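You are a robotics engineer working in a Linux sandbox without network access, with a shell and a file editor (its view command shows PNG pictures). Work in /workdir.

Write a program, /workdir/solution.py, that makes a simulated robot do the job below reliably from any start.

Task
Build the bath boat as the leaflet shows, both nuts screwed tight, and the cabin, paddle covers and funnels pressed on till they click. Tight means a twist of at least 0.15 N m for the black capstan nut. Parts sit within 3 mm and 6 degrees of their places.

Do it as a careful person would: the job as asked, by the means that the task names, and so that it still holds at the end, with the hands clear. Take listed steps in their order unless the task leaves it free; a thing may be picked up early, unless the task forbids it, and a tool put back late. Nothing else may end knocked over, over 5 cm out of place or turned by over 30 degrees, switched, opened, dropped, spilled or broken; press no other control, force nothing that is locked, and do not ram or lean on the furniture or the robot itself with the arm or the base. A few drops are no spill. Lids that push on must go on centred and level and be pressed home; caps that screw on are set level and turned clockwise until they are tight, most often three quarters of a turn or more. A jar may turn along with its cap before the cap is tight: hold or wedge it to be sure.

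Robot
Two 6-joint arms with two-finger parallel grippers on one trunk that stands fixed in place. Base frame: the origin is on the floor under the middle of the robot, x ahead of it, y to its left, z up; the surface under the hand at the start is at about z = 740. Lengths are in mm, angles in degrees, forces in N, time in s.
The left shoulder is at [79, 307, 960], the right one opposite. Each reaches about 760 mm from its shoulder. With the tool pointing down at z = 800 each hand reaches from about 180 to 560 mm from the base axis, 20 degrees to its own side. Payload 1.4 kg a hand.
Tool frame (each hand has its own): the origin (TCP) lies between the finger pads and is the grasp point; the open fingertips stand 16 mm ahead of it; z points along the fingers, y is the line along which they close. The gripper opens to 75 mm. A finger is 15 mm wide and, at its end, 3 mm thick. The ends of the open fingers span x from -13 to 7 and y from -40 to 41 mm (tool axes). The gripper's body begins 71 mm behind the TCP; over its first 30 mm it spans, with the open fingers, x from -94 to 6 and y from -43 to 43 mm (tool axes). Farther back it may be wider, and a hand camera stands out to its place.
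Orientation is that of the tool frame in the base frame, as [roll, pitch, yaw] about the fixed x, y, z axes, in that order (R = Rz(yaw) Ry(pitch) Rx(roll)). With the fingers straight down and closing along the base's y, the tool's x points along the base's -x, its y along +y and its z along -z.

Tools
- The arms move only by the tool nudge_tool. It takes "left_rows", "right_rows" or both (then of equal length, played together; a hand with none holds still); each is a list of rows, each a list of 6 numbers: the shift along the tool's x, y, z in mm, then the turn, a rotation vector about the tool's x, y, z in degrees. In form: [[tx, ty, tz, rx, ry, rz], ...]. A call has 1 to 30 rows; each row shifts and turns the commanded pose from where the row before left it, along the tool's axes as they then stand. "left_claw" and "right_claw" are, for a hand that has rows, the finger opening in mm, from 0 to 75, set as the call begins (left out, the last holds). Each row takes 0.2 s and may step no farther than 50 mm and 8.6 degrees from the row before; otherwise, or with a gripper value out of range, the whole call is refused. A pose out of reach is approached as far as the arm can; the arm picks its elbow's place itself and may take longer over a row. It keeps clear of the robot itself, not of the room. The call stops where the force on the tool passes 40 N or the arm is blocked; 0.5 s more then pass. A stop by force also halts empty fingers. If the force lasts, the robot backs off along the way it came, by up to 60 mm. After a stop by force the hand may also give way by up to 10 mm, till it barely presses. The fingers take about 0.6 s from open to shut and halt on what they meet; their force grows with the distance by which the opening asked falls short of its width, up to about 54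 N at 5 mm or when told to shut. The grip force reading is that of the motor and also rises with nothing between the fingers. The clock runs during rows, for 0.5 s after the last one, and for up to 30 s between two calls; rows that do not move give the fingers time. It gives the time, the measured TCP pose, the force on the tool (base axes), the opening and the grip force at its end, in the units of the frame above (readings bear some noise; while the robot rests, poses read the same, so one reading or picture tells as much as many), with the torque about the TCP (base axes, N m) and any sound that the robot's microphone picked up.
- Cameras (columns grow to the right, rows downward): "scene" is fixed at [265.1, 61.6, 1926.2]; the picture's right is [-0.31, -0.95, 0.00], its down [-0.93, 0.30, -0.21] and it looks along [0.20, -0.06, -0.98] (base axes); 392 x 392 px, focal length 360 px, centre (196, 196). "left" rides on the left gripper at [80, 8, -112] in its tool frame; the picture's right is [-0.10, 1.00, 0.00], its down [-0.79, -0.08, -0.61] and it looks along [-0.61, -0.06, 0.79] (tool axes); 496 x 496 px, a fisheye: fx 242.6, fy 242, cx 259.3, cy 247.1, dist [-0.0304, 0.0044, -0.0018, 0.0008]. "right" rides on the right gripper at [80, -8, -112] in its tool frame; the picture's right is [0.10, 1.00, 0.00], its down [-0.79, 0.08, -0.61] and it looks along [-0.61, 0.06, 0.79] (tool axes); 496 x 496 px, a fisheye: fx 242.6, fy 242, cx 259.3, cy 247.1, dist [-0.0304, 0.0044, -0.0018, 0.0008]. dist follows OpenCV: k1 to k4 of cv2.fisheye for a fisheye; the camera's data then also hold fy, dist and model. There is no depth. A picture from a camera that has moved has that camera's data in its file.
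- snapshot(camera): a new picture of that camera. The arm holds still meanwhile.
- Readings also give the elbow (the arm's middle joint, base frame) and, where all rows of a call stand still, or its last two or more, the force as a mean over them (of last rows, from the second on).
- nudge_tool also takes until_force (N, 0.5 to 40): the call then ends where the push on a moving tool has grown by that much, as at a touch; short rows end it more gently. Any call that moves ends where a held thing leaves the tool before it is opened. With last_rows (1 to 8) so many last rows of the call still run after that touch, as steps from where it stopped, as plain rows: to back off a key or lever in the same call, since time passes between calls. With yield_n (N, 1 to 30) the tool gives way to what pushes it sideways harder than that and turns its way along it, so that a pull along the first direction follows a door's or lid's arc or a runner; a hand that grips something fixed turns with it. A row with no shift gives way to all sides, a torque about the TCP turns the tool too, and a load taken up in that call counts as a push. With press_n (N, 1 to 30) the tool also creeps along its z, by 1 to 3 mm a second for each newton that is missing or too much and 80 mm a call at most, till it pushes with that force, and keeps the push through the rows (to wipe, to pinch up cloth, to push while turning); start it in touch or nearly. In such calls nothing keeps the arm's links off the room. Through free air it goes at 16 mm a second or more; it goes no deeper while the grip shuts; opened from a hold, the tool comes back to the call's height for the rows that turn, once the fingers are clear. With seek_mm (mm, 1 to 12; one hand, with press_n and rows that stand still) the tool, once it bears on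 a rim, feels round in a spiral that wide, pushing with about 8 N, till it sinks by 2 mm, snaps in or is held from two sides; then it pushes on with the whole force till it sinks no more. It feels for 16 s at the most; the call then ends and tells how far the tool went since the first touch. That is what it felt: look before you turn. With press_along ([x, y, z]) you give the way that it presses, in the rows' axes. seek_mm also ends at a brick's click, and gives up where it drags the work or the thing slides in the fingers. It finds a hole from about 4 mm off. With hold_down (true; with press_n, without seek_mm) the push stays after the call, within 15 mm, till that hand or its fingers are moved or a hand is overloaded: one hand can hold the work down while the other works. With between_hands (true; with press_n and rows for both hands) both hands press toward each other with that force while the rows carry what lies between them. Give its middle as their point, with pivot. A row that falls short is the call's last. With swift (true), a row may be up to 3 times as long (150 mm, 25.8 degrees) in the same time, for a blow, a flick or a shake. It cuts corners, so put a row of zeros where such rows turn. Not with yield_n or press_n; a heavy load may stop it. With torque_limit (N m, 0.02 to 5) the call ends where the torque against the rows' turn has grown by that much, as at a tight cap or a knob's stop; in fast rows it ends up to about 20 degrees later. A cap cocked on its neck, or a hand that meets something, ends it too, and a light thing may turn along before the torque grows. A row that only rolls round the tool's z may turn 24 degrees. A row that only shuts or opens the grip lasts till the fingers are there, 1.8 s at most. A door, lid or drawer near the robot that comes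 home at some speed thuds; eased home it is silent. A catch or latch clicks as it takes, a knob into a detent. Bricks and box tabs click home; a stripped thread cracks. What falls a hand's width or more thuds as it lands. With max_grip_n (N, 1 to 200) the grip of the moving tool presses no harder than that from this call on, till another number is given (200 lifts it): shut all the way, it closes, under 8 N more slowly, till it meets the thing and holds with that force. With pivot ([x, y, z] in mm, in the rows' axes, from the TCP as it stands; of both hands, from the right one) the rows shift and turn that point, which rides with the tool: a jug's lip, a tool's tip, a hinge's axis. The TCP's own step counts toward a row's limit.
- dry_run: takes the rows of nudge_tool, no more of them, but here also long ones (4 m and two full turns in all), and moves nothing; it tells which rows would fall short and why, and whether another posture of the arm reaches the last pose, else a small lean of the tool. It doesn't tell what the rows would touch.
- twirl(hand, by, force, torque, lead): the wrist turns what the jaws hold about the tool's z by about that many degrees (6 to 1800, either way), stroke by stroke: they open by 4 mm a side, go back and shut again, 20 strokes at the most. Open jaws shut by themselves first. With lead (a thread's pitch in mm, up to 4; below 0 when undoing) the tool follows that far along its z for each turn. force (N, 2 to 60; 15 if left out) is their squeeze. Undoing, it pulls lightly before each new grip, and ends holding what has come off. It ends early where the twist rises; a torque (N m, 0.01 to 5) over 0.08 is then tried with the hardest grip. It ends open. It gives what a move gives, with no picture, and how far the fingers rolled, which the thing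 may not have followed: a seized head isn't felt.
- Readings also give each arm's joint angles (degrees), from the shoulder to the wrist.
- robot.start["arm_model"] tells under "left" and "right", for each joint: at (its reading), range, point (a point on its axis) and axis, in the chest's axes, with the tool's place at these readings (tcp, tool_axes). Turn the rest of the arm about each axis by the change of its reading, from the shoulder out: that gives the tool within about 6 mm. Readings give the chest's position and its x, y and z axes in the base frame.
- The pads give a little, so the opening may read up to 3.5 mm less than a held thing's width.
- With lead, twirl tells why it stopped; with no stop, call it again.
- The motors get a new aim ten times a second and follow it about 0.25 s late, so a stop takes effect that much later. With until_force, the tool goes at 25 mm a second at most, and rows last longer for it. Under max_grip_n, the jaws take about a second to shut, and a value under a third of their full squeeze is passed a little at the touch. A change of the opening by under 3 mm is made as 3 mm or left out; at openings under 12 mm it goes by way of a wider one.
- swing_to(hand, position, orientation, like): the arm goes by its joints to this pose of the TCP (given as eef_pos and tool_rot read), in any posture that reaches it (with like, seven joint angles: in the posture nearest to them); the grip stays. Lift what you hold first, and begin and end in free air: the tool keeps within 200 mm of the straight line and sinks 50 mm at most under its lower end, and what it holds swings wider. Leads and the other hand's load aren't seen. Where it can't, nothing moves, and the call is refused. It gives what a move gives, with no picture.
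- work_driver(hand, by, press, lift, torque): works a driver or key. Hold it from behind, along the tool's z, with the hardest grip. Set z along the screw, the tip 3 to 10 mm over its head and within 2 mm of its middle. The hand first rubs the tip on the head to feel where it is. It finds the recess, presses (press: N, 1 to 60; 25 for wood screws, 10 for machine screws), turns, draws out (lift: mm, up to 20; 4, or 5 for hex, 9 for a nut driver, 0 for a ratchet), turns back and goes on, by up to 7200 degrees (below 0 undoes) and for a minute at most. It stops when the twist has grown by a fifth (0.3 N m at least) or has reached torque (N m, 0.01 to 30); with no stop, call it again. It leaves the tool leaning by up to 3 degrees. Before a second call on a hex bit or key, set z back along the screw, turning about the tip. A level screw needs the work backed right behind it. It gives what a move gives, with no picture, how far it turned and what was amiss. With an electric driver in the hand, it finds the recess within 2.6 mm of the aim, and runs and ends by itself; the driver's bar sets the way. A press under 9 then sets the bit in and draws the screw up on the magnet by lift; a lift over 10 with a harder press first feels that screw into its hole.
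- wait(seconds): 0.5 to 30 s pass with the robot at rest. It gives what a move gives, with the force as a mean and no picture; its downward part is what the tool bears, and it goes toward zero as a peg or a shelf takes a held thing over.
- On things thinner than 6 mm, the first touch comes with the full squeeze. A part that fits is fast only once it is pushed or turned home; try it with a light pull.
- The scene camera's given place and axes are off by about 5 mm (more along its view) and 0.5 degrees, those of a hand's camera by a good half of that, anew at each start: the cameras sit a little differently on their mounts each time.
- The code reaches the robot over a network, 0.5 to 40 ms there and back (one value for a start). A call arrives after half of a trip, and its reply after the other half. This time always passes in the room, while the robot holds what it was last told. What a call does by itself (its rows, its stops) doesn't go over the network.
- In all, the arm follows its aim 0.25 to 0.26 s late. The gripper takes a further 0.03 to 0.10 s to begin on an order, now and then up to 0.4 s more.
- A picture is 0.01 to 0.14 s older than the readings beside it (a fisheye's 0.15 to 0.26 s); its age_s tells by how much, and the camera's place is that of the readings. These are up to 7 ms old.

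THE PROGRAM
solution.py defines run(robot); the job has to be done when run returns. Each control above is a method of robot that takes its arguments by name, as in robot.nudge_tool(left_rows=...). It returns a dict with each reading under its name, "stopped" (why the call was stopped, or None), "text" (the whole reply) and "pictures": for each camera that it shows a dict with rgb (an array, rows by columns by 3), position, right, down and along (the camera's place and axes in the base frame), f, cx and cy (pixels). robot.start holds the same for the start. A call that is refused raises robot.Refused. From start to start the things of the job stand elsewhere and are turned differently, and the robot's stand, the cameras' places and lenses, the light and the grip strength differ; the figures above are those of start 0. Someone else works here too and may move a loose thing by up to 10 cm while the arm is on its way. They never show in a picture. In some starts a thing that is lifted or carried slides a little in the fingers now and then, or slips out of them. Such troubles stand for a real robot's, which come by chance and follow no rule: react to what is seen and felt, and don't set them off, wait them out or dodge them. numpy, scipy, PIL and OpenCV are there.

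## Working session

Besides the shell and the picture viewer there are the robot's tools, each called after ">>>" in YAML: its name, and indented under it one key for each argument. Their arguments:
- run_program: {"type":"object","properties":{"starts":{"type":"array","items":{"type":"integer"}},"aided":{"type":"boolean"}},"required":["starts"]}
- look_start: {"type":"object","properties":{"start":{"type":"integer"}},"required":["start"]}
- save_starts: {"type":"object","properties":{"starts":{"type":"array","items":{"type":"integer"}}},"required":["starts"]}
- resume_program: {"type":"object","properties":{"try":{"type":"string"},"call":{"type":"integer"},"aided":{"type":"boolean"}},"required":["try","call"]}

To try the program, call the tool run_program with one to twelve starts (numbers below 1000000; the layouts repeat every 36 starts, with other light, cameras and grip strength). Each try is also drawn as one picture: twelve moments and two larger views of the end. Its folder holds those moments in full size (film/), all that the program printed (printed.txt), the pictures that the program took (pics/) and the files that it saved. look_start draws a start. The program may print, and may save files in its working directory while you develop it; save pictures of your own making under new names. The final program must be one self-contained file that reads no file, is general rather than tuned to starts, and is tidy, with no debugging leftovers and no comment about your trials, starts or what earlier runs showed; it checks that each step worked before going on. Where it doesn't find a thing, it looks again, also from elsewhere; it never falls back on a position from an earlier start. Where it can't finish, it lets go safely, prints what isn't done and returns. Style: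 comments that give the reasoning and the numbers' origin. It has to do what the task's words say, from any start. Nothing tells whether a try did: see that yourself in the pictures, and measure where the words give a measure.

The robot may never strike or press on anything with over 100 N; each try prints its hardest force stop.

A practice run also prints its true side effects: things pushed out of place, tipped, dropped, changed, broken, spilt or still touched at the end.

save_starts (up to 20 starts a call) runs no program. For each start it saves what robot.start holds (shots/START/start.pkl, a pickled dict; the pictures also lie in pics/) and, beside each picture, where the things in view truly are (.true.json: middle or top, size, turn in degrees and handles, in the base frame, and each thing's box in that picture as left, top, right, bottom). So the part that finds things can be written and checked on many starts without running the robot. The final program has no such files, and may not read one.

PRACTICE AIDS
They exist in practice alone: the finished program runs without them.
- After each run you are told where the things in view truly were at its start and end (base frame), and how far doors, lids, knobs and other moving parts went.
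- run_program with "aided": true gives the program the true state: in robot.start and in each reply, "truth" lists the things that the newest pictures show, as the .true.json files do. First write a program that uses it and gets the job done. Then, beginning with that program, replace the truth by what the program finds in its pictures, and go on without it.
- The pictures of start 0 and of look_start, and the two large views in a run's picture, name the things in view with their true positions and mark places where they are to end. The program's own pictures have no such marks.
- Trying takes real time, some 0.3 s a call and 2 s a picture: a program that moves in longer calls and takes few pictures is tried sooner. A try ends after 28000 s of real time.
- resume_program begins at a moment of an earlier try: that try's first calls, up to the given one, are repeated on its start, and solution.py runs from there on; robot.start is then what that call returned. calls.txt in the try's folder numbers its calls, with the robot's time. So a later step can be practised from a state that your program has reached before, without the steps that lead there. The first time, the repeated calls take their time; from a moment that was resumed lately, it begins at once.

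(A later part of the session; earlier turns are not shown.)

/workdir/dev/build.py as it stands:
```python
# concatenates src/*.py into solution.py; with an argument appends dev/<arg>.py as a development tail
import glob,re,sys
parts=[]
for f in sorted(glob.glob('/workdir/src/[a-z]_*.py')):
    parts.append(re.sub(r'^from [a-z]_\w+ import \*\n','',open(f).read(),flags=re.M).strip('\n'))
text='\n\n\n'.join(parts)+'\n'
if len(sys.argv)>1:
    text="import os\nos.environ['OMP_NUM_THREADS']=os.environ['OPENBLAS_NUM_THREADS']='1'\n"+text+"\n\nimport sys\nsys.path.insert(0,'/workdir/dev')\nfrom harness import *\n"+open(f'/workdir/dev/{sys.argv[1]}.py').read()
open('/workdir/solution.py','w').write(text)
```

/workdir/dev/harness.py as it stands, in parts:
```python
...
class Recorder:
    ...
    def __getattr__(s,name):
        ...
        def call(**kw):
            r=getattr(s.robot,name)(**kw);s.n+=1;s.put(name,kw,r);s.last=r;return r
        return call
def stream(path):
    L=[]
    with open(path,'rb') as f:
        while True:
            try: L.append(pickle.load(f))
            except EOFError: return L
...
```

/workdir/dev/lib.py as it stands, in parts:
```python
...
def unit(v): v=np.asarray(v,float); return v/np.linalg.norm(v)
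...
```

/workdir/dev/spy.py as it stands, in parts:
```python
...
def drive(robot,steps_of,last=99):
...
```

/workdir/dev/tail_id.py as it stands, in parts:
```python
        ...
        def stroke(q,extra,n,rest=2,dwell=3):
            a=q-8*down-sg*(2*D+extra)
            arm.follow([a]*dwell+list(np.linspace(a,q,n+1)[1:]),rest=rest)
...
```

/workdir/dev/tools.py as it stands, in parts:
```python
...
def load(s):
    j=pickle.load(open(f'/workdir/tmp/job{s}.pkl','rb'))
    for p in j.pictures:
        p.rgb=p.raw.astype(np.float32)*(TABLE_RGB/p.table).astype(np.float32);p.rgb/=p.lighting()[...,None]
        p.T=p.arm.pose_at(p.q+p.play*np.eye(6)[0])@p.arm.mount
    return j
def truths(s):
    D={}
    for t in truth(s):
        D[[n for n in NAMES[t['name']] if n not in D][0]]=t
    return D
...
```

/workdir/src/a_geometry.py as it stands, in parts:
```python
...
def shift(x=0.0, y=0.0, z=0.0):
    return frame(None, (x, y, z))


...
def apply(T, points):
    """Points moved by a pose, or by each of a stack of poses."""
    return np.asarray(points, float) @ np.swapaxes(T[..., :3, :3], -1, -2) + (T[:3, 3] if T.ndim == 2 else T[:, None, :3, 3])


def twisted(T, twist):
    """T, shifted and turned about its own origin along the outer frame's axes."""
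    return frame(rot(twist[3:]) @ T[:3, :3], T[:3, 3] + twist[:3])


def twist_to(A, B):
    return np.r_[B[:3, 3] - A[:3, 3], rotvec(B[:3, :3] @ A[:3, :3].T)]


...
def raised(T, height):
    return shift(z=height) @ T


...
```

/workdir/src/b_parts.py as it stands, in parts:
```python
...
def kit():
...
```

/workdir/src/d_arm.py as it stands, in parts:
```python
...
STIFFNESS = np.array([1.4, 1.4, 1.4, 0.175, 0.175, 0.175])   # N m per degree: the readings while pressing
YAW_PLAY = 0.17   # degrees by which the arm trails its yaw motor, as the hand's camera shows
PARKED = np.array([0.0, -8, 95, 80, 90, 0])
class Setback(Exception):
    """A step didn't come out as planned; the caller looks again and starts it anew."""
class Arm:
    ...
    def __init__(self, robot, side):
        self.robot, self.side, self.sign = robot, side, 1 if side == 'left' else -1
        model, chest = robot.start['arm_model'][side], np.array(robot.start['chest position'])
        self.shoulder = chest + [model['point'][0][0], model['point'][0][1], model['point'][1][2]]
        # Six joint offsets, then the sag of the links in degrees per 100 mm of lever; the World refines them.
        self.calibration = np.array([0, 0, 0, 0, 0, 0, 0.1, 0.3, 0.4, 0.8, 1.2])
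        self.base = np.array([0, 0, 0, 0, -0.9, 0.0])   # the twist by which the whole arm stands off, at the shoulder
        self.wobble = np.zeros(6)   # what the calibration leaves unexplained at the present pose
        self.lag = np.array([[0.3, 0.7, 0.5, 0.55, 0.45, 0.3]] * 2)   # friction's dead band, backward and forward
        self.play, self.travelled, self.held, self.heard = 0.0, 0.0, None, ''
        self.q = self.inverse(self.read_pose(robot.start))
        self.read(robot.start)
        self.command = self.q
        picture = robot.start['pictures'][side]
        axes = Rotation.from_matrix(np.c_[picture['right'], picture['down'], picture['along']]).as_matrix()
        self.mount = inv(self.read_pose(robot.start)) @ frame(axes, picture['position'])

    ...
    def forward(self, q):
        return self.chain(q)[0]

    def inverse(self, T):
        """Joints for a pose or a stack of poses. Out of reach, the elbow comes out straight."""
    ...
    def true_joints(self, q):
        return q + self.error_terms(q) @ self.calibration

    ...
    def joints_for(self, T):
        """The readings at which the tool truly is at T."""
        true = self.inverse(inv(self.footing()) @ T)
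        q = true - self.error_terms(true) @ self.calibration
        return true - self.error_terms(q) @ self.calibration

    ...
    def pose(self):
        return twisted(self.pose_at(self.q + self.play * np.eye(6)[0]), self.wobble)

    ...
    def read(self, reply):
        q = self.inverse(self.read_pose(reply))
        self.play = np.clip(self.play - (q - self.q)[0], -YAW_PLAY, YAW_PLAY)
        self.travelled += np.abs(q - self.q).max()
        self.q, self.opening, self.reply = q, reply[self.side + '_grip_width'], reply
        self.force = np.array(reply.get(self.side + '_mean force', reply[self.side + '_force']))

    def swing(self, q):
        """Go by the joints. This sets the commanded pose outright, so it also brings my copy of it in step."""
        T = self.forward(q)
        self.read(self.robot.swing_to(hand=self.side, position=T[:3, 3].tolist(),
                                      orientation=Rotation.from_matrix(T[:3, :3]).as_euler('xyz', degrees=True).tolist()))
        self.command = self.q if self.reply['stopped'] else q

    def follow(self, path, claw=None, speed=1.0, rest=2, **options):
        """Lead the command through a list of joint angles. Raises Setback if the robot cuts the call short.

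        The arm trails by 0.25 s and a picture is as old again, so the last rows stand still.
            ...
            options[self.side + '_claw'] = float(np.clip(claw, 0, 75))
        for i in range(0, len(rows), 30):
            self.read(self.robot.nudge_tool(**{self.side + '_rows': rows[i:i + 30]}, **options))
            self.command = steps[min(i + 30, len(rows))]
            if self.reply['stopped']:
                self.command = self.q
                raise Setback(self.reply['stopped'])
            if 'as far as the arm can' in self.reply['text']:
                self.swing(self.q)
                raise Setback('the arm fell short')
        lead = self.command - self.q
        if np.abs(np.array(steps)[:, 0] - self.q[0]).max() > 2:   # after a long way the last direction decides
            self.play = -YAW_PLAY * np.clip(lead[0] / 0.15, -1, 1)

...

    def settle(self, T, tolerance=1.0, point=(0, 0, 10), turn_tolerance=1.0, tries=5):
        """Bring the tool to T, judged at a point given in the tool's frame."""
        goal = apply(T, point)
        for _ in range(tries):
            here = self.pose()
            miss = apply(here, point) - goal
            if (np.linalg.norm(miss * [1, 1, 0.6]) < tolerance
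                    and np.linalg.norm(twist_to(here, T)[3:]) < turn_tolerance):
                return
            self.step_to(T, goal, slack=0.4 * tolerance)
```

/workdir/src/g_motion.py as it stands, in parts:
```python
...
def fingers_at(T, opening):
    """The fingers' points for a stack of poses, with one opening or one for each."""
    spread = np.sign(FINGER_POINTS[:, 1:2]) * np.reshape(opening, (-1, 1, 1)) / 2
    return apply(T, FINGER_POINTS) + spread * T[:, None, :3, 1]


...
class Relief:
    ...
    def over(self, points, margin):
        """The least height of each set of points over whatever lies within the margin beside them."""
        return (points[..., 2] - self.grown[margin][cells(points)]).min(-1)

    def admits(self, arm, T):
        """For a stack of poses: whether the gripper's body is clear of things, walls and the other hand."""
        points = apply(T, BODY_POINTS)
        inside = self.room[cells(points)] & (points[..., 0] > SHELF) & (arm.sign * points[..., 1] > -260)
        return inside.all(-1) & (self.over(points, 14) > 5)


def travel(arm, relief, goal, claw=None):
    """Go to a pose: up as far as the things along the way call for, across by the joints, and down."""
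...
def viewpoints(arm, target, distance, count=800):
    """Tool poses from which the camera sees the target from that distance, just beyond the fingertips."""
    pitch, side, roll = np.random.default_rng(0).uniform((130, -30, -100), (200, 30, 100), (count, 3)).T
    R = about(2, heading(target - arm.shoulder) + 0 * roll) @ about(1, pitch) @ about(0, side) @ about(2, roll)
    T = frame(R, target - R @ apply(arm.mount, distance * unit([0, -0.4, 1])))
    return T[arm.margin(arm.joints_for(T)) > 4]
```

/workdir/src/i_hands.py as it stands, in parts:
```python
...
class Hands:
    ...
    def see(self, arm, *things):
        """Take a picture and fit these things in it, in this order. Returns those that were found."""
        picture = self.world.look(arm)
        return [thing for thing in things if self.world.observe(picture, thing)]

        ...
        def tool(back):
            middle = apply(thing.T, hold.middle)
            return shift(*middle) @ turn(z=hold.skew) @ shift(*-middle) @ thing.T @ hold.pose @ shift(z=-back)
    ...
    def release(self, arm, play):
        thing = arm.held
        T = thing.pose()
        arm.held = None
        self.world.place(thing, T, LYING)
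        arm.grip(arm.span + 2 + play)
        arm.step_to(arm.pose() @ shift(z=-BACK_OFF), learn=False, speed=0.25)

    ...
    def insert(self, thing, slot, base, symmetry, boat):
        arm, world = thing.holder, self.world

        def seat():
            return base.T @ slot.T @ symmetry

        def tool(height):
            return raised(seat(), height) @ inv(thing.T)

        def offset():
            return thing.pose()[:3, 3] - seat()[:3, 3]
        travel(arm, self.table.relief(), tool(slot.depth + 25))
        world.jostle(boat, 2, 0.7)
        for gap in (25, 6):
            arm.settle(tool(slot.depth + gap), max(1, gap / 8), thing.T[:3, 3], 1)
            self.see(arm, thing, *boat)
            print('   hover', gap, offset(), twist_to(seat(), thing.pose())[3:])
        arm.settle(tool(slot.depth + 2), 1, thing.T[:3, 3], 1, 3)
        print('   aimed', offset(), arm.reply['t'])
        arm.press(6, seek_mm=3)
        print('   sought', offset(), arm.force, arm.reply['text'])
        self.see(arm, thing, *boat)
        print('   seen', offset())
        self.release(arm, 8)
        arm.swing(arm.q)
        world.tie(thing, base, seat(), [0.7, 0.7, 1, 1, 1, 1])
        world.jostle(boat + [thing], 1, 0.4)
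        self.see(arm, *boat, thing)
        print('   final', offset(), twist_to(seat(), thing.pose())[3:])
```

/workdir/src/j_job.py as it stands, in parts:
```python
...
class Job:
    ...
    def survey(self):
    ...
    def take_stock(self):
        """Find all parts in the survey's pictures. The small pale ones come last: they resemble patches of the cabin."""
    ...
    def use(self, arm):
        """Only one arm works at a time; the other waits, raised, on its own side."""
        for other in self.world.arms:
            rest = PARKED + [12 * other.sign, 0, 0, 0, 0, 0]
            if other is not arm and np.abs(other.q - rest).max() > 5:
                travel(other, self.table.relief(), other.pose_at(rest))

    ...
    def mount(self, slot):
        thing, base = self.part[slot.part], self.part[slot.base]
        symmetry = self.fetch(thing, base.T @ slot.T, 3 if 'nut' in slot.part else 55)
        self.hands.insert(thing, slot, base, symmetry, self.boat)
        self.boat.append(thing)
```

```bash
cd /workdir && python3 -c "
import json,glob
f=glob.glob('shots/9/**/*scene.true.json',recursive=True)[0];d=json.load(open(f));print(str(d)[:900])"
```

```text
{'time_s': 0.0, 'things': [{'name': 'blue boat hull', 'centre': [424.0, -6.0, 770.0], 'size': [334.0, 74.0, 60.0], 'yaw': -95.0, 'tilt': 0, 'foot_top_z': [740.0, 800.0], 'box': [156, 149, 209, 226]}, {'name': 'steel ballast bar', 'centre': [331.0, -336.0, 750.0], 'size': [50.0, 18.0, 20.0], 'yaw': -90.0, 'tilt': 0, 'foot_top_z': [740.0, 760.0], 'box': [281, 103, 296, 121]}, {'name': 'orange paddle wheels', 'centre': [487.0, -306.0, 774.0], 'size': [48.0, 108.0, 48.0], 'yaw': -93.0, 'tilt': 15, 'foot_top_z': [745.0, 803.0], 'box': [221, 71, 252, 105]}, {'name': 'yellow rudder', 'centre': [414.0, -216.0, 745.0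], 'size': [28.0, 14.0, 47.0], 'yaw': 83.0, 'tilt': 82, 'foot_top_z': [735.0, 756.0], 'box': [235, 119, 251, 134]}, {'name': 'brown boat deck', 'centre': [540.0, 34.0, 751.0], 'size': [300.0, 74.0, 22.0], 'yaw': -92.0, 'tilt': 0, 'foot_top_z': [740.0, 762.0], 'box': [113, 132, 190, 21
```

```bash
cd /workdir/dev && python3 -c "
from tools import *
K={t.name:t for t in kit()}
for n,t in truths(9).items(): print(n,t['size'],(K[n].shape.high-K[n].shape.low).round(1),{k:v for k,v in t.items() if k not in('name','centre','size','yaw','tilt','foot_top_z','box')})"
```

```text
first nut [26.0, 26.0, 19.0] [25.9 25.8 19. ] {}
second nut [26.0, 26.0, 19.0] [25.9 25.8 19. ] {}
hull [334.0, 74.0, 60.0] [334.   74.   59.2] {}
deck [300.0, 74.0, 22.0] [300.   74.   19.3] {}
wheelhouse [31.0, 31.0, 28.0] [31. 31. 28.] {}
green cover [62.0, 36.0, 18.0] [62.  36.6 17.9] {}
life ring [35.0, 35.0, 10.0] [34.6 35.   9.8] {}
wheels [48.0, 108.0, 48.0] [ 47.8 108.   47.9] {}
red cover [62.0, 37.0, 18.0] [62.  36.6 17.9] {}
ballast bar [50.0, 18.0, 20.0] [50.  17.6 19.6] {}
roof [106.0, 48.0, 16.0] [106.   48.   15.4] {}
cabin [94.0, 39.0, 53.0] [94.  39.6 53. ] {}
mast [16.0, 16.0, 79.0] [16.  15.9 79. ] {}
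first funnel [21.0, 21.0, 42.0] [21.  21.1 42. ] {}
second funnel [21.0, 21.0, 42.0] [21.  21.1 42. ] {}
rudder [28.0, 14.0, 47.0] [27. 13. 47.] {}
```

```bash
cd /workdir && python3 - <<'E'
p='src/d_arm.py';s=open(p).read()
s=s.replace('''    def settle(self, T, tolerance''','''    def come_down(self, T, lead=None):
        """Rise, and come down onto T with every joint dragged along at the edge of its dead band.

        lead is by how much the command was ahead of the joints after the last such stroke. Returns the new lead,
        and the way that each joint went.
        """
        q, above = (self.joints_for(twisted(raised(T, height), -self.wobble)) for height in (0, 6))
        way = np.where(np.abs(q - above) > 0.1, np.sign(q - above), [1, 1, 1, -1, -1, 1])
        q[0], above[0] = q[0] + YAW_PLAY * way[0], above[0] + YAW_PLAY * way[0]
        lead = way * DEAD_BAND if lead is None else lead
        top = above + lead - way * (2 * DEAD_BAND + 0.7)
        self.follow([top] * 2 + list(np.linspace(top, above + lead, 4)[1:]) + list(np.linspace(above, q, 4)[1:] + lead))
        self.play = -YAW_PLAY * way[0]
        return self.command - self.q, way

    def go_on(self, drop, way):
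        """Carry a stroke on downward. Joints that have no part in that get slack, so that they stay."""
        change = self.inverse(raised(self.forward(self.true_joints(self.q)), -drop)) - self.true_joints(self.q)
        slack = np.where(np.abs(change) < 0.1, -way * DEAD_BAND, 0)
        self.follow(list(self.command + slack + np.outer([1 / 3, 2 / 3, 1], change)))

    def settle(self, T, tolerance''')
s=s.replace("YAW_PLAY = 0.17","DEAD_BAND = np.array([0.17, 0.75, 0.6, 0.65, 0.55, 0.35])   # degrees by which friction holds each joint back\nYAW_PLAY = 0.17")
s=s.replace('''        T = self.forward(q)
        self.read(self.robot.swing_to(hand=self.side, position=T[:3, 3].tolist(),
                                      orientation=Rotation.from_matrix(T[:3, :3]).as_euler('xyz', degrees=True).tolist()))
        self.command = self.q if self.reply['stopped'] else q
''','''        T = self.forward(q)
        try:
            self.read(self.robot.swing_to(hand=self.side, position=T[:3, 3].tolist(),
                                          orientation=Rotation.from_matrix(T[:3, :3]).as_euler('xyz', degrees=True).tolist()))
        except self.robot.Refused:
            return
        self.command = self.q if self.reply['stopped'] else q
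''')
s=s.replace("                self.swing(self.q)\n                raise Setback('the arm fell short')","                self.command = self.q\n                self.swing(self.q)\n                raise Setback('the arm fell short')")
open(p,'w').write(s)
p='src/i_hands.py';s=open(p).read()
a=s.index("        for gap in (25, 6):");b=s.index("        self.release(arm, 8)")
s=s[:a]+'''        for gap in (25, 8):
            arm.settle(tool(slot.depth + gap), 3, thing.T[:3, 3])
            self.see(arm, thing, *boat)
        lead, aim = None, np.zeros(2)
        for attempt in range(12):
            new, way = arm.come_down(shift(*aim) @ tool(slot.depth + 3), lead)
            lead = new if lead is None else lead + (new - lead) / min(attempt + 1, 3)
            o = offset()
            self.see(arm, thing, *boat)
            print('   hover', o, offset(), twist_to(seat(), thing.pose())[3:])
            if np.linalg.norm(offset()[:2] - aim) > 1.3:
                continue
            arm.go_on(offset()[2] - slot.depth + 5, way)
            print('   down', offset(), arm.force)
            if offset()[2] < slot.depth - 2.5:
                break
        else:
            raise Setback('does not go in')
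        arm.go_on(offset()[2] + 4, way)
        print('   home', offset(), arm.force)
        self.see(arm, thing, *boat)
        print('   seen', offset(), twist_to(seat(), thing.pose())[3:])
'''+s[b:]
open(p,'w').write(s)
p='dev/harness.py';s=open(p).read()
s=s.replace("s.last=r;return r","s.last=r if 't' in r else s.last;return r")
open(p,'w').write(s)
E
python3 dev/build.py tail_steps
```

```text
(no output)
```

>>> resume_program:
  try: "014_start9"
  call: 64

```text
start 9: the program ran to its end; ended at 307 s after 142 calls; force stops 0; side effects: none; picture: runs/019_start9/film.png
truly, at the start (base frame, mm): blue boat hull middle [424.0, -6.0, 770.0], turned -95.0 degrees; steel ballast bar middle [331.0, -336.0, 750.0], turned -90.0 degrees; orange paddle wheels middle [487.0, -306.0, 774.0], turned -93.0 degrees; yellow rudder middle [414.0, -216.0, 745.0], turned 83.0 degrees; brown boat deck middle [540.0, 34.0, 751.0], turned -92.0 degrees; teal cabin roof middle [598.0, 373.0, 748.0], turned 95.0 degrees; cream wheelhouse middle [401.0, -283.0, 754.0], turned -102.0 degrees; white mast middle [508.0, -391.0, 787.0], turned -93.0 degrees; life ring middle [292.0, -42.0, 745.0], turned 168.0 degrees; black capstan nut middle [351.0, 125.0, 749.0], turned -66.0 degrees; black capstan nut middle [316.0, 332.0, 749.0], turned 11.0 degrees; red paddle cover middle [376.0, 458.0, 749.0], turned 145.0 degrees; green paddle cover middle [296.0, 187.0, 749.0], turned -87.0 degrees; white boat cabin middle [236.0, -236.0, 760.0], turned -71.0 degrees; yellow boat funnel middle [296.0, -148.0, 751.0], turned -62.0 degrees; yellow boat funnel middle [393.0, -432.0, 751.0], turned 2.0 degrees
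truly, at the end (base frame, mm): blue boat hull middle [425.0, -5.0, 770.0], turned -95.0 degrees; steel ballast bar middle [331.0, -336.0, 750.0], turned -90.0 degrees; orange paddle wheels middle [424.0, -11.0, 771.0], turned -95.0 degrees; yellow rudder middle [439.0, 144.0, 769.0], turned 85.0 degrees; brown boat deck middle [540.0, 34.0, 751.0], turned -92.0 degrees; teal cabin roof middle [598.0, 373.0, 748.0], turned 95.0 degrees; cream wheelhouse middle [401.0, -283.0, 754.0], turned -102.0 degrees; white mast middle [508.0, -391.0, 787.0], turned -93.0 degrees; life ring middle [292.0, -42.0, 745.0], turned 168.0 degrees; black capstan nut middle [351.0, 125.0, 749.0], turned -66.0 degrees; black capstan nut middle [316.0, 332.0, 749.0], turned 11.0 degrees; red paddle cover middle [376.0, 458.0, 749.0], turned 145.0 degrees; green paddle cover middle [296.0, 187.0, 749.0], turned -87.0 degrees; white boat cabin middle [236.0, -236.0, 760.0], turned -71.0 degrees; yellow boat funnel middle [296.0, -148.0, 751.0], turned -62.0 degrees; yellow boat funnel middle [393.0, -432.0, 751.0], turned 2.0 degrees
2:167 3:200 Setback('the ballast bar is not where it was')
```

```bash
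cd /workdir && tail -n +16 runs/019_start9/log.txt | cut -c1-200
```

```text
 put rudder at [244.   8.] lean 32 call 94
  #32 see rudde 0.85/0.80/181 wob [-0.  0. -0.]
  #40 see rudde 0.67/0.45/196 wob [ 0.1 -0.1 -0.1]
 pick rudder right at [242.  11.] lean 32 w 27 skew 0 cost 6.2 call 104
  #42 see rudde 0.72/0.55/197 wob [ 0.  -0.1 -0.1]
  #44 see rudde 0.85/0.75/188 wob [ 0.   0.2 -0.6]
  #52 see rudde 0.86/0.68/184 wob [ 0.  0. -0.]
  held: span 26.6 pinch [ 0.1 -0.1 13. ] planned [ 0.   0.  13.5] turned [-0.  -0.4 -0.1]
 put rudder at [244.   8.] lean 32 call 116
  #54 see rudde 0.84/0.78/183 wob [ 0.  0. -0.]
  #61 see rudde 0.72/0.52/198 wob [-0.  -0.   0.2]
 pick rudder right at [244.  10.] lean 32 w 27 skew 0 cost 6.2 call 125
  #64 see rudde 0.71/0.52/194 wob [ 0.1 -0.1 -0. ]
  #67 see rudde 0.83/0.67/191 wob [-0.1  0.2 -0.6]
  #71 see rudde 0.83/0.65/185 wob [-0.   0.  -0.1]
  held: span 26.6 pinch [ 0.3 -0.1 12.6] planned [ 0.   0.  13.5] turned [-0.3 -0.1 -0.2]
 put rudder at [244.   8.] lean 32 call 135
  #73 see rudde 0.83/0.77/185 wob [-0.  0. -0.]
  #79 see rudde 0.70/0.54/196 wob [ 0.  -0.   0.2]
 pick rudder right at [244.  10.] lean 32 w 27 skew 0 cost 6.2 call 143
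  #81 see rudde 0.72/0.54/197 wob [ 0.  -0.   0.1]
  #83 see rudde 0.82/0.69/186 wob [-0.1  0.2 -0.5]
  #87 see rudde 0.85/0.65/187 wob [-0.  0. -0.]
  held: span 26.6 pinch [ 0.9 -0.1 12.5] planned [ 0.   0.  13.5] turned [-0.2  0.3 -0.2]
 insert rudder lean 50 call 151
  #90 see rudde 0.77/0.69/221 hull 0.72/0.45/784 wob [-0.   0.1 -1.1]
  #92 see rudde 0.76/0.71/220 hull 0.72/0.46/760 wob [ 0.1  0.  -0.3]
  #94 see rudde 0.69/0.65/213 hull 0.74/0.51/752 wob [-0.9  0.3  0.3]
   hover [ 0.1 -2.4 36.7] [-2.1 -1.9 37.1] [-0.3  0.9 -0.2]
  #96 see rudde 0.71/0.69/220 hull 0.71/0.50/751 wob [-1.   0.4  0.5]
   hover [-0.5 -0.3 36.2] [-1.  -0.2 36.3] [-0.   0.7 -0. ]
   down [-1.2 -0.3 31.8] [-0.9 -1.4  0.5]
   home [3.2 1.3 2.5] [-0.5 -0.9  2.2]
  #99 see rudde 0.66/0.69/166 hull 0.72/0.42/725 wob [-1.  -0.4 -0.1]
   seen [2.9 0.4 2. ] [ 0.3 -0.5 -0.1]
  #103 see hull 0.76/0.57/725 rudde 0.56/0.50/154 wob [-0.2 -0.5 -0.9]
   final [1.  0.2 1. ] [ 0.1 -0.6 -0. ]
   cpu 6
== 3 wheels call 167
 pick wheels right at [ 486. -302.] lean 0 w 12.8 skew 0 cost 0.2 call 167
  #108 see wheel 0.54/0.45/278 wob [0.4 0.5 0.9]
  #110 see wheel 0.52/0.44/287 wob [0.2 0.2 1.1]
  #118 see wheel 0.64/0.49/222 wob [0.  0.  0.1]
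  held: span 12.6 pinch [-0.2  0.2  9.2] planned [0. 0. 8.] turned [ 0.  -0.5 -0.2]
 insert wheels lean 0 call 182
  #121 see wheel 0.51/0.41/227 hull 0.84/0.70/963 rudde 0.66/0.65/94 wob [-0.  -0.2 -0.1]
  #127 see wheel! 0.16/0.08/230 hull 0.85/0.73/1000 rudde 0.81/0.80/95 wob [ 0.1 -0.2  0.8]
  #129 see wheel! 0.17/0.07/241 hull 0.84/0.75/1063 rudde 0.84/0.80/94 wob [-0.1 -0.5  0.3]
   hover [-0.9  0.1 13.8] [-1.2 -0.4 13.2] [-0.1  0.1 -0.1]
   down [-0.4 -0.2  4.7] [-0.7 -0.7  0.5]
   home [ 0.2 -0.4  1.5] [0.6 0.6 3.8]
  #132 see wheel! 0.20/0.07/248 hull 0.81/0.47/1150 rudde 0.80/0.77/100 wob [-0.3 -0.1  0.2]
   seen [-0.1  0.1  1.5] [-0.1 -0.2  0. ]
  #136 see hull 0.83/0.57/1005 rudde 0.77/0.78/93 wheel 0.62/0.52/276 wob [ 0.1 -0.2  0.1]
   final [-0.3  0.  -0.3] [-0.  -0.1 -0.1]
   cpu 2
== 4 ballast bar call 200
 pick ballast bar right at [ 328. -334.] lean 0 w 17.6 skew 0 cost 0.2 call 200
  #142 see bar! 0.42/0.29/241 wob [ 0. -0.  0.]
Traceback (most recent call last):
  File "<string>", line 62, in drive
  File "solution.py", line 1834, in <lambda>
    return [('survey',lambda:(job.survey(),job.take_stock())),('moor',job.moor)]+[(s.part,lambda s=s:job.mount(s)) for s in SLOTS]
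                                                                                                     ~~~~~~~~~^^^
  File "solution.py", line 1824, in mount
    symmetry = self.fetch(thing, base.T @ slot.T, 3 if 'nut' in slot.part else 55)
  File "solution.py", line 1797, in fetch
    self.hands.pick(thing, hold)
    ~~~~~~~~~~~~~~~^^^^^^^^^^^^^
  File "<string>", line 10, in g
  File "solution.py", line 1623, in pick
    raise Setback(f'the {thing.name} is not where it was')
<run_path>.Setback: the ballast bar is not where it was
```

```bash
cd /workdir/dev && export OMP_NUM_THREADS=1 && python3 lk.py 019_start9 110 127 142 96 raw=1 half=115 N=380 cols=4
```

```text
(no output)
```

View /workdir/tmp/m.png

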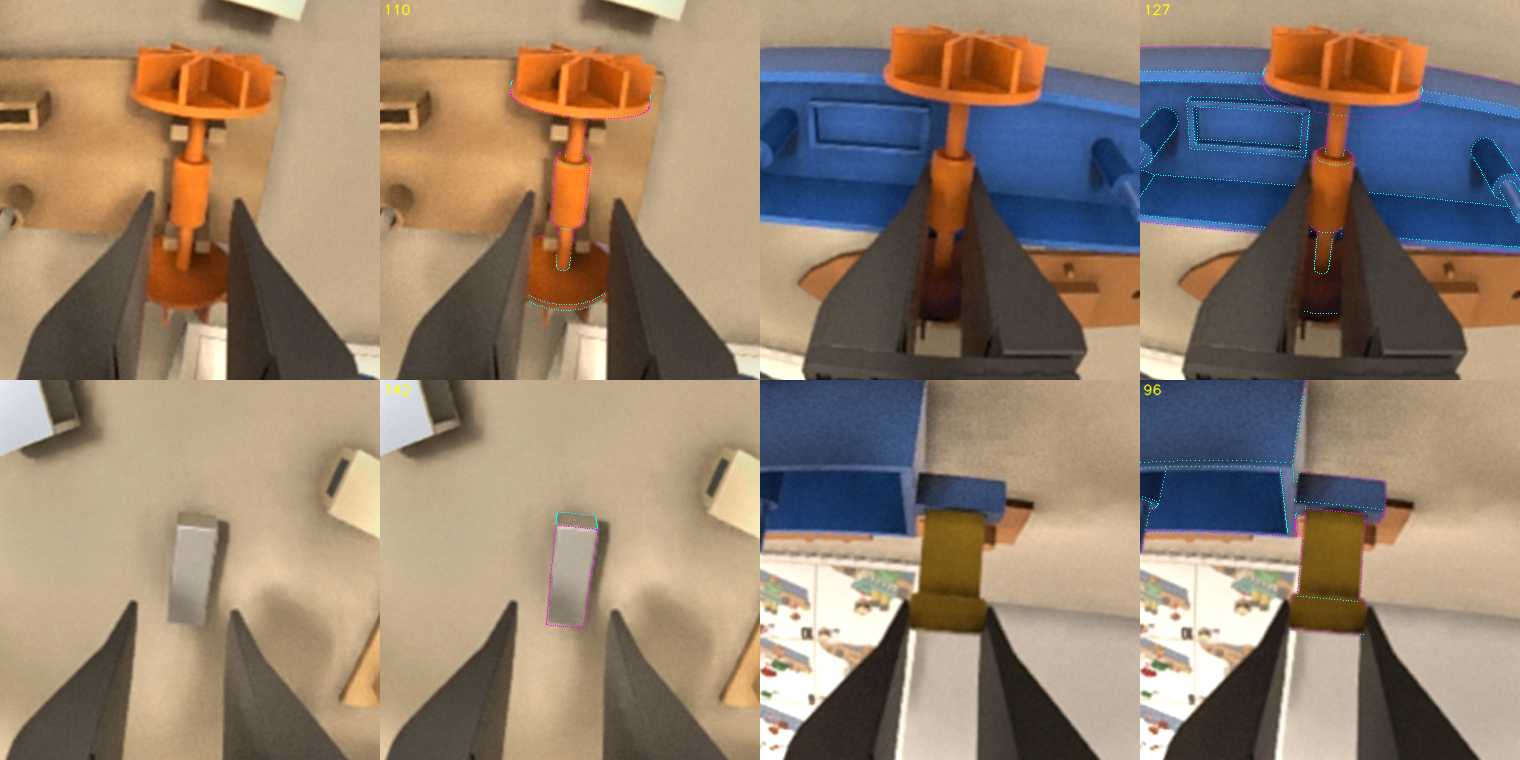

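```bash
cd /workdir/dev && cat measure.py vis.py m3.py; sed -n 1,22p shapes_param.py
```

```text
from vis import *
import shapes_param as sp, os
from scipy.spatial import cKDTree
def variants(n,P,kw):
    f=getattr(sp,n);base=f(P,**kw).finish();V=[]
    for k in P:
        for e in (1e-3,-1e-3):
            Q=dict(P);Q[k]+=e;s=f(Q,**kw)
            s.edges=np.vstack(s.edges) if s.edges else np.zeros((0,6));s.tubes=np.vstack(s.tubes) if s.tubes else np.zeros((0,7))
            if len(s.edges)==len(base.real) and len(s.tubes)==len(base.tubes): break
        s.edges=s.edges[base.real];s.concave=base.concave;V.append((s,e))
    return base,V
def measure(n,P,D,sched,fixed=(),minscore=0.0,prior=np.diag([.01]*3+[.05]*3)):
    P={k:float(v) for k,v in P.items()};keys=list(P)
    for x in D: x.setdefault('pic',Picture(x['p']))
    for reach in sched:
        cache={};H=np.diag([1e6 if k in fixed else 0.3 for k in keys]);g=np.zeros(len(keys));back=[]
        for x in D:
            kk=str(x['kw'])
            if kk not in cache: cache[kk]=variants(n,P,x['kw'])
            base,V=cache[kk];pic=x['pic'];oth=x['others'](x) if 'others' in x else ()
            f=fit_pose(pic,base,x['T'],prior,oth,reaches=(reach,min(reach,2.5)));x['T']=T=f.T;x['score']=f.score;x['info']=f.information
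            if f.score<minscore: continue
            e=Edges(pic,base,T,oth,1.0)
            if len(e.point)<10: continue
            off,tr=e.search(pic,reach);eye=-T[:3,:3].T@T[:3,3];p0=base.outline(eye)[0];idx=cKDTree(p0).query(e.point)[1]
            Jp=np.array([((((s.outline(eye)[0][idx]-p0[idx])/eps)@T[:3,:3].T)*e.jacobian[:,:3]).sum(1) for s,eps in V]).T
            w=e.weight*tr/(1+(off/(0.4*reach))**2)**1.5/(8*.16);J=e.jacobian
            A=np.linalg.inv((J.T*w)@J+prior);B=(J.T*w)@Jp;b=J.T@(w*off)
            H=H+(Jp.T*w)@Jp-B.T@A@B;g=g+Jp.T@(w*off)-B.T@A@b;back.append((x,A,B,b))
        d=np.linalg.solve(H,g)
        for k,v in zip(keys,d): P[k]+=v
        for x,A,B,b in back: x['T']=twisted(x['T'],A@(b-B@d))
    sd=np.sqrt(np.diag(np.linalg.inv(H)))
    print(n,' '.join(f'{k}={P[k]:.2f}'+(f'({s:.1f})' if s>0.15 else '') for k,s in zip(keys,sd)));print('  ',np.array([x['score'] for x in D]))
    return P
def save(data,PAR):
    for d in data.values():
        for x in d: x.pop('pic',0)
    pickle.dump((data,PAR),open('/workdir/tmp/meas.pkl','wb'))
if __name__=='__main__':
    data=pickle.load(open('/workdir/tmp/boot.pkl','rb'));PAR=dict(sp.PAR)
    PAR['hull'].update(p1=79,c0=9,c1=62);PAR['deck'].update(p1=79,mx=115)
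    for n in data:
        if n in('cabin',): continue
        PAR[n]=measure(n,PAR[n],data[n],(7,6,5,4,4,3,3,2,2),minscore=0.45 if n in('hull','deck') else 0.2,fixed=dict(hull=['w'],deck=['w'],roof=[],nut=[],ring=[],wheels=['d0'],mast=['zb','z3','kr']).get(n,[]))
    save(data,PAR)
import sys;sys.path[:0]=['/workdir/src','/workdir/dev']
from c_vision import *
import pickle,json,time
np.set_printoptions(precision=2, suppress=True, linewidth=170)
def overlay(pic,items,N=400,centre=None,half=None,others=(),res=False):
    Es=[Edges(pic,s,T,[x for x in list(items)+list(others) if x[0] is not s or x[1] is not T],1.0) for s,T in items]
    if centre is None:
        px=np.vstack([e.pixel for e in Es]+([] if len(Es[0].pixel) else [np.array([[0,0],[495,495.]])]));centre=(px.min(0)+px.max(0))/2;half=(px.max(0)-px.min(0)).max()/2+10
    k=N/(2*half);M=np.array([[k,0,N/2-k*centre[0]],[0,k,N/2-k*centre[1]]])
    im=cv2.warpAffine(np.clip(pic.rgb*1.15,0,255).astype(np.uint8),M,(N,N),flags=cv2.INTER_CUBIC)
    for e in Es:
        for p,b in zip(e.pixel@M[:,:2].T+M[:,2],e.border):
            x,y=int(round(p[0])),int(round(p[1]))
            if 0<=x<N and 0<=y<N: im[y,x]=(255,0,255) if b else (0,255,255)
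    return im
def grid(ims,n):
    ims=list(ims)
    while len(ims)%n: ims.append(np.zeros_like(ims[0]))
    return np.vstack([np.hstack(ims[i:i+n]) for i in range(0,len(ims),n)])
def out(im,name='m'): cv2.imwrite(f'/workdir/tmp/{name}.png',np.ascontiguousarray(im[:,:,::-1]))
def label(im,t): cv2.putText(im,t,(3,14),0,0.45,(255,255,0),1,cv2.LINE_AA);return im
def truth(s):
    th={}
    for c in ['scene','left','right']:
        for t in json.load(open(f'/workdir/shots/{s}/pics/000_{c}.true.json'))['things']: th[(t['name'],tuple(t['centre']))]=t
    return [th[k] for k in sorted(th)]
from measure import *
D=[]
for s in (2,10):
  for h in('left','right'):
    log,pics=pickle.load(open(f'/workdir/runs/009_start{s}/{h}.pkl','rb'))
    for p in pics:
        if p['tag'].startswith('grip'):
            pic=Picture(p);D.append(dict(pic=pic,T0=inv(pic.T)@p['T'],g=max(0.01,p['grip']),k=(s,h)))
import lib
for s in range(20):
  st=pickle.load(open(f'/workdir/shots/{s}/start.pkl','rb'))
  for h in('left','right'):
    if s in(2,10): continue
    pic=Picture(st['pictures'][h]);D.append(dict(pic=pic,T0=inv(pic.T)@lib.pose(st,h),g=st[h+'_grip_width'],k=(s,h)))
body=Shape().box(-94,9,-80,80,-200,-54,HAND).finish()
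P={k:float(v) for k,v in sp.PAR['fingers'].items()};keys=list(P);P0=dict(P);G={x['k']:np.zeros(6) for x in D};prior=np.diag([1/2.5**2]*3+[1/.3**2]*3)
for it,reach in enumerate((14,10,7,4,4,3,3,2,2,2)):
    H=np.diag([1e6 if k in ('z3',) else 0.1 for k in keys]);g=H@np.array([P0[k]-P[k] for k in keys]);acc={k:[prior.copy(),np.zeros((6,len(keys))),-prior@G[k]] for k in G};sc=[]
    cache={}
    for x in D:
        gg=round(x['g']*2)/2+.01
        if gg not in cache: cache[gg]=variants('fingers',P,dict(g=gg))
        base,V=cache[gg];T=twisted(x['T0'],G[x['k']]);x['T']=T;pic=x['pic']
        e=Edges(pic,base,T,[(body,T)],1.0);off,tr=e.search(pic,reach);eye=-T[:3,:3].T@T[:3,3];p0=base.outline(eye)[0];idx=cKDTree(p0).query(e.point)[1]
        Jp=np.array([((((s.outline(eye)[0][idx]-p0[idx])/eps)@T[:3,:3].T)*e.jacobian[:,:3]).sum(1) for s,eps in V]).T*(it>2)
        w=e.border*e.weight*tr/(1+(off/(0.4*reach))**2)**1.5/(8*.16);J=e.jacobian;a=acc[x['k']]
        a[0]+=(J.T*w)@J;a[1]+=(J.T*w)@Jp;a[2]+=J.T@(w*off);H=H+(Jp.T*w)@Jp;g=g+Jp.T@(w*off);sc.append(np.median(abs(off[e.border])))
    for A,B,b in acc.values(): H=H-B.T@np.linalg.solve(A,B);g=g-B.T@np.linalg.solve(A,b)
    d=np.linalg.solve(H,g)
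    for k,v in zip(keys,d): P[k]+=v
    for k,(A,B,b) in acc.items(): G[k]=G[k]+np.linalg.solve(A,b-B@d)
print({k:round(v,1) for k,v in P.items()});print(np.array(sc));a=np.array(list(G.values()));print(a[:6],a.mean(0),a.std(0))
pickle.dump((P,G),open('/workdir/tmp/fing.pkl','wb'))
out(grid([overlay(x['pic'],[(sp.fingers(P,x['g']).finish(),x['T'])],others=[(body,x['T'])],N=500,centre=(255,255),half=90) for x in D[:18:7]+D[4::7][:3]],3))
# parametric shapes for measuring
import sys;sys.path.insert(0,'/workdir/src')
from a_geometry import *
def mirror(h): return h+[(x,-y) for x,y in h[::-1] if y!=0]
def inset(poly,d):
    P=np.array(poly,float);n=len(P);c=P.mean(0);L=[]
    for i in range(n):
        t=unit(P[i]-P[i-1]);m=np.array([t[1],-t[0]]);m*=np.sign(m@(P[i]-c));L.append((m,m@P[i]-d))
    return [tuple(np.linalg.solve([L[i][0],L[(i+1)%n][0]],[L[i][1],L[(i+1)%n][1]])) for i in range(n)]
def plan(p): return mirror([(-150,p['w']),(p['x1'],p['w']),(p['x2'],p['y2']),(p['x3'],p['y3']),(150,0)])
def hull(p):
    s=Shape(1.5);o=plan(p);H=p['H'];F=p['floor']
    s.prism(o,0,H,BLUE).box(p['bx'],-150,-p['bw'],p['bw'],p['bz'],p['bt'],BLUE).prism(inset(o,p['wall']),F,H,None)
    s.box(p['sx0'],p['sx1'],-p['sw'],p['sw'],p['bz'],p['bt'],None)
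    for a,b in((p['w']-p['wall'],p['w']),(-p['w'],p['wall']-p['w'])): s.box(p['n0'],p['n1'],a,b,p['nz'],H,None)
    s.box(p['c0']-p['cw'],p['c1']+p['cw'],-p['cy']-p['cw'],p['cy']+p['cw'],F,p['cz'],BLUE).box(p['c0'],p['c1'],-p['cy'],p['cy'],F,p['cz'],None)
    for x in (p['p0'],p['p1']): s.cylinder(x,0,p['pr'],F,p['pz'],BLUE).cylinder(x,0,p['tr'],p['pz'],p['tz'],BLUE)
    return s
def deck(p):
    s=Shape(1.5);t=p['t'];s.prism(plan(p),0,t,BROWN).box(p['b0'],p['b1'],-p['bw'],p['bw'],t,p['bz'],BROWN)
    s.cylinder(p['rx'],0,p['rr'],t,p['rz'],BROWN).cylinder(p['mx'],0,p['mr'],t,p['mz'],BROWN).cylinder(p['mx'],0,p['mi'],t,p['mz'],None)
    for x in (p['g0'],p['g1']):
```

```bash
cd /workdir && cat > dev/tail_close.py <<'E'
exec(open('/workdir/dev/spy.py').read())
def closeups(job):
    relief=job.table.relief();w=job.world;plan=[]
    for t in job.things:
        if t.name.startswith('second') or t.name=='holder': continue
        for p in {'hull':[(-150,0,35),(-10,0,30),(80,0,30)],'deck':[(-110,0,5),(-10,0,5),(95,0,5)]}.get(t.name,[t.shape.middle]):
            target=apply(t.T,p);opts=[]
            for arm in w.arms:
                T=viewpoints(arm,target,165,3000)
                T=T[relief.admits(arm,T)&(relief.over(fingers_at(T,75),14)>10)] if len(T) else T
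                opts+=[(arm,x) for x in T]
            if not opts: continue
            d=np.array([unit(apply(x,a.mount[:3,3])-target) for a,x in opts]);ok=d[:,2]>0.3
            ch=[int(np.argmax(d[:,2]))]
            for k in range(4): ch.append(int(np.argmax(np.linalg.norm(d[:,None]-d[ch],axis=2).min(1)*ok)))
            plan+=[(opts[k][0],opts[k][1],t) for k in ch]
    for arm in w.arms:
        job.use(arm)
        for a,T,t in plan:
            if a is arm:
                try: travel(arm,relief,T,75);job.hands.see(arm,t)
                except Setback as e: print('setback',e)
def steps_of(job):
    return [('survey',lambda:(job.survey(),job.take_stock())),('none',lambda:0),('close',lambda:closeups(job))]
def run(robot): drive(robot,steps_of,5)
E
python3 dev/build.py tail_close
```

```text
(no output)
```

>>> resume_program:
  try: "014_start9"
  call: 64

```text
start 9: the program ran to its end; ended at 619 s after 191 calls; force stops 0; side effects: none; picture: runs/020_start9/film.png
truly, at the start (base frame, mm): blue boat hull middle [424.0, -6.0, 770.0], turned -95.0 degrees; steel ballast bar middle [331.0, -336.0, 750.0], turned -90.0 degrees; orange paddle wheels middle [487.0, -306.0, 774.0], turned -93.0 degrees; yellow rudder middle [414.0, -216.0, 745.0], turned 83.0 degrees; brown boat deck middle [540.0, 34.0, 751.0], turned -92.0 degrees; teal cabin roof middle [598.0, 373.0, 748.0], turned 95.0 degrees; cream wheelhouse middle [401.0, -283.0, 754.0], turned -102.0 degrees; white mast middle [508.0, -391.0, 787.0], turned -93.0 degrees; life ring middle [292.0, -42.0, 745.0], turned 168.0 degrees; black capstan nut middle [351.0, 125.0, 749.0], turned -66.0 degrees; black capstan nut middle [316.0, 332.0, 749.0], turned 11.0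 degrees; red paddle cover middle [376.0, 458.0, 749.0], turned 145.0 degrees; green paddle cover middle [296.0, 187.0, 749.0], turned -87.0 degrees; white boat cabin middle [236.0, -236.0, 760.0], turned -71.0 degrees; yellow boat funnel middle [296.0, -148.0, 751.0], turned -62.0 degrees; yellow boat funnel middle [393.0, -432.0, 751.0], turned 2.0 degrees
truly, at the end (base frame, mm): blue boat hull middle [424.0, -6.0, 770.0], turned -95.0 degrees; steel ballast bar middle [331.0, -336.0, 750.0], turned -90.0 degrees; orange paddle wheels middle [487.0, -306.0, 774.0], turned -93.0 degrees; yellow rudder middle [414.0, -216.0, 745.0], turned 83.0 degrees; brown boat deck middle [540.0, 34.0, 751.0], turned -92.0 degrees; teal cabin roof middle [598.0, 373.0, 748.0], turned 95.0 degrees; cream wheelhouse middle [401.0, -283.0, 754.0], turned -102.0 degrees; white mast middle [508.0, -391.0, 787.0], turned -93.0 degrees; life ring middle [292.0, -42.0, 745.0], turned 168.0 degrees; black capstan nut middle [351.0, 125.0, 749.0], turned -66.0 degrees; black capstan nut middle [316.0, 332.0, 749.0], turned 11.0 degrees; red paddle cover middle [376.0, 458.0, 749.0], turned 145.0 degrees; green paddle cover middle [296.0, 187.0, 749.0], turned -87.0 degrees; white boat cabin middle [236.0, -236.0, 760.0], turned -71.0 degrees; yellow boat funnel middle [296.0, -148.0, 751.0], turned -62.0 degrees; yellow boat funnel middle [393.0, -432.0, 751.0], turned 2.0 degrees
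2:254
```

```bash
cd /workdir; ls -la runs/020_start9/calls.pkl; grep -v wob runs/020_start9/log.txt | cut -c1-200; grep wob runs/020_start9/log.txt | awk '{printf "%s %s %s; ", $1,$3,substr($4,1,4)}'
```

```text
-rw-r--r-- 1 agent agent 30484100 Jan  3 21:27 runs/020_start9/calls.pkl
resumed /workdir/runs/014_start9/state1.pkl
== 2 close call 64
setback the arm fell short
setback the arm fell short
setback the arm fell short
   cpu 8
#2 hull 0.92; #4 hull 0.63; #6 hull 0.81; #9 hull 0.83; #11 hull 0.71; #13 hull 0.80; #15 hull 0.82; #17 hull 0.74; #19 deck 0.61; #21 deck 0.70; #23 deck 0.57; #26 deck 0.81; #29 deck 0.91; #31 deck 0.68; #33 deck 0.66; #35 deck 0.66; #37 deck 0.76; #39 deck 0.71; #41 wheel 0.58; #43 rudde! 0.00; #45 cabin! 0.39; #47 cabin 0.68; #49 cover 0.92; #51 cover 0.88; #53 cover 0.91; #55 cover 0.92; #57 cover 0.87; #59 cover 0.88; #61 cover 0.92; #63 cover 0.88; #65 roof 0.95; #67 roof 0.81; #69 roof 0.85; #71 roof 0.91; #74 roof 0.89; #76 nut! 0.46; #78 nut 0.70; #80 nut 0.72; #82 funne 0.74; #87 ring 0.58; #89 wheel 0.70; #91 wheel 0.56; #94 hull 0.86; #96 hull 0.91; #98 hull 0.79; #100 hull 0.83; #102 hull 0.90; #105 hull 0.73; #107 hull 0.84; #109 deck 0.87; #111 deck 0.69; #113 deck 0.85; #115 deck 0.72; #117 deck 0.70; #120 wheel 0.58; #122 wheel 0.70; #124 wheel 0.53; #126 wheel! 0.42; #128 rudde 0.51; #130 rudde 0.65; #132 rudde 0.67; #135 rudde 0.57; #137 cabin 0.51; #139 cabin 0.62; #141 cabin 0.64; #143 cover 0.92; #145 cover 0.89; #147 nut 0.56; #149 nut 0.70; #151 funne 0.68; #153 funne 0.65; #155 funne 0.68; #157 ring 0.71; #159 ring! 0.43; #161 ring 0.61; #163 mast! 0.50; #168 mast 0.58; #170 mast 0.77; #172 mast 0.80; #174 bar! 0.33; #176 bar 0.68; #178 bar 0.51; #180 bar! 0.36; #183 bar 0.53; #186 wheel 0.57; #188 wheel! 0.46; #190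 wheel 0.52; 
```

```bash
cd /workdir/dev && export OMP_NUM_THREADS=1 && python3 -c "
from harness import *
for i,(n,kw,r) in enumerate(stream('../runs/020_start9/calls.pkl')):
    if 'as far as' in r.get('text',''):
        s=[k for k in kw if 'rows' in k][0][:-5];print(i,r['text'].split('\n')[-1][50:],r[s+'_eef_pos'],r[s+'_joint angles'])
"; python3 lk.py 020_start9 4 11 17 19 23 31 33 35 111 117 45 47 raw=2 half=125 N=400 cols=4
```

```text
83 0, 0.0, 1.0]] [305.6, -111.7, 818.4] [54.8, 31.3, 0.0, 130.5, -33.8, 92.3, 82.2]
85 0, 0.0, 1.0]] [305.8, -101.1, 810.7] [52.8, 31.2, 0.0, 130.1, -31.8, 88.4, 72.7]
164 0, 0.0, 1.0]] [564.6, -328.7, 836.7] [6.8, 76.2, 0.0, 20.0, 86.1, 107.8, -63.0]
```

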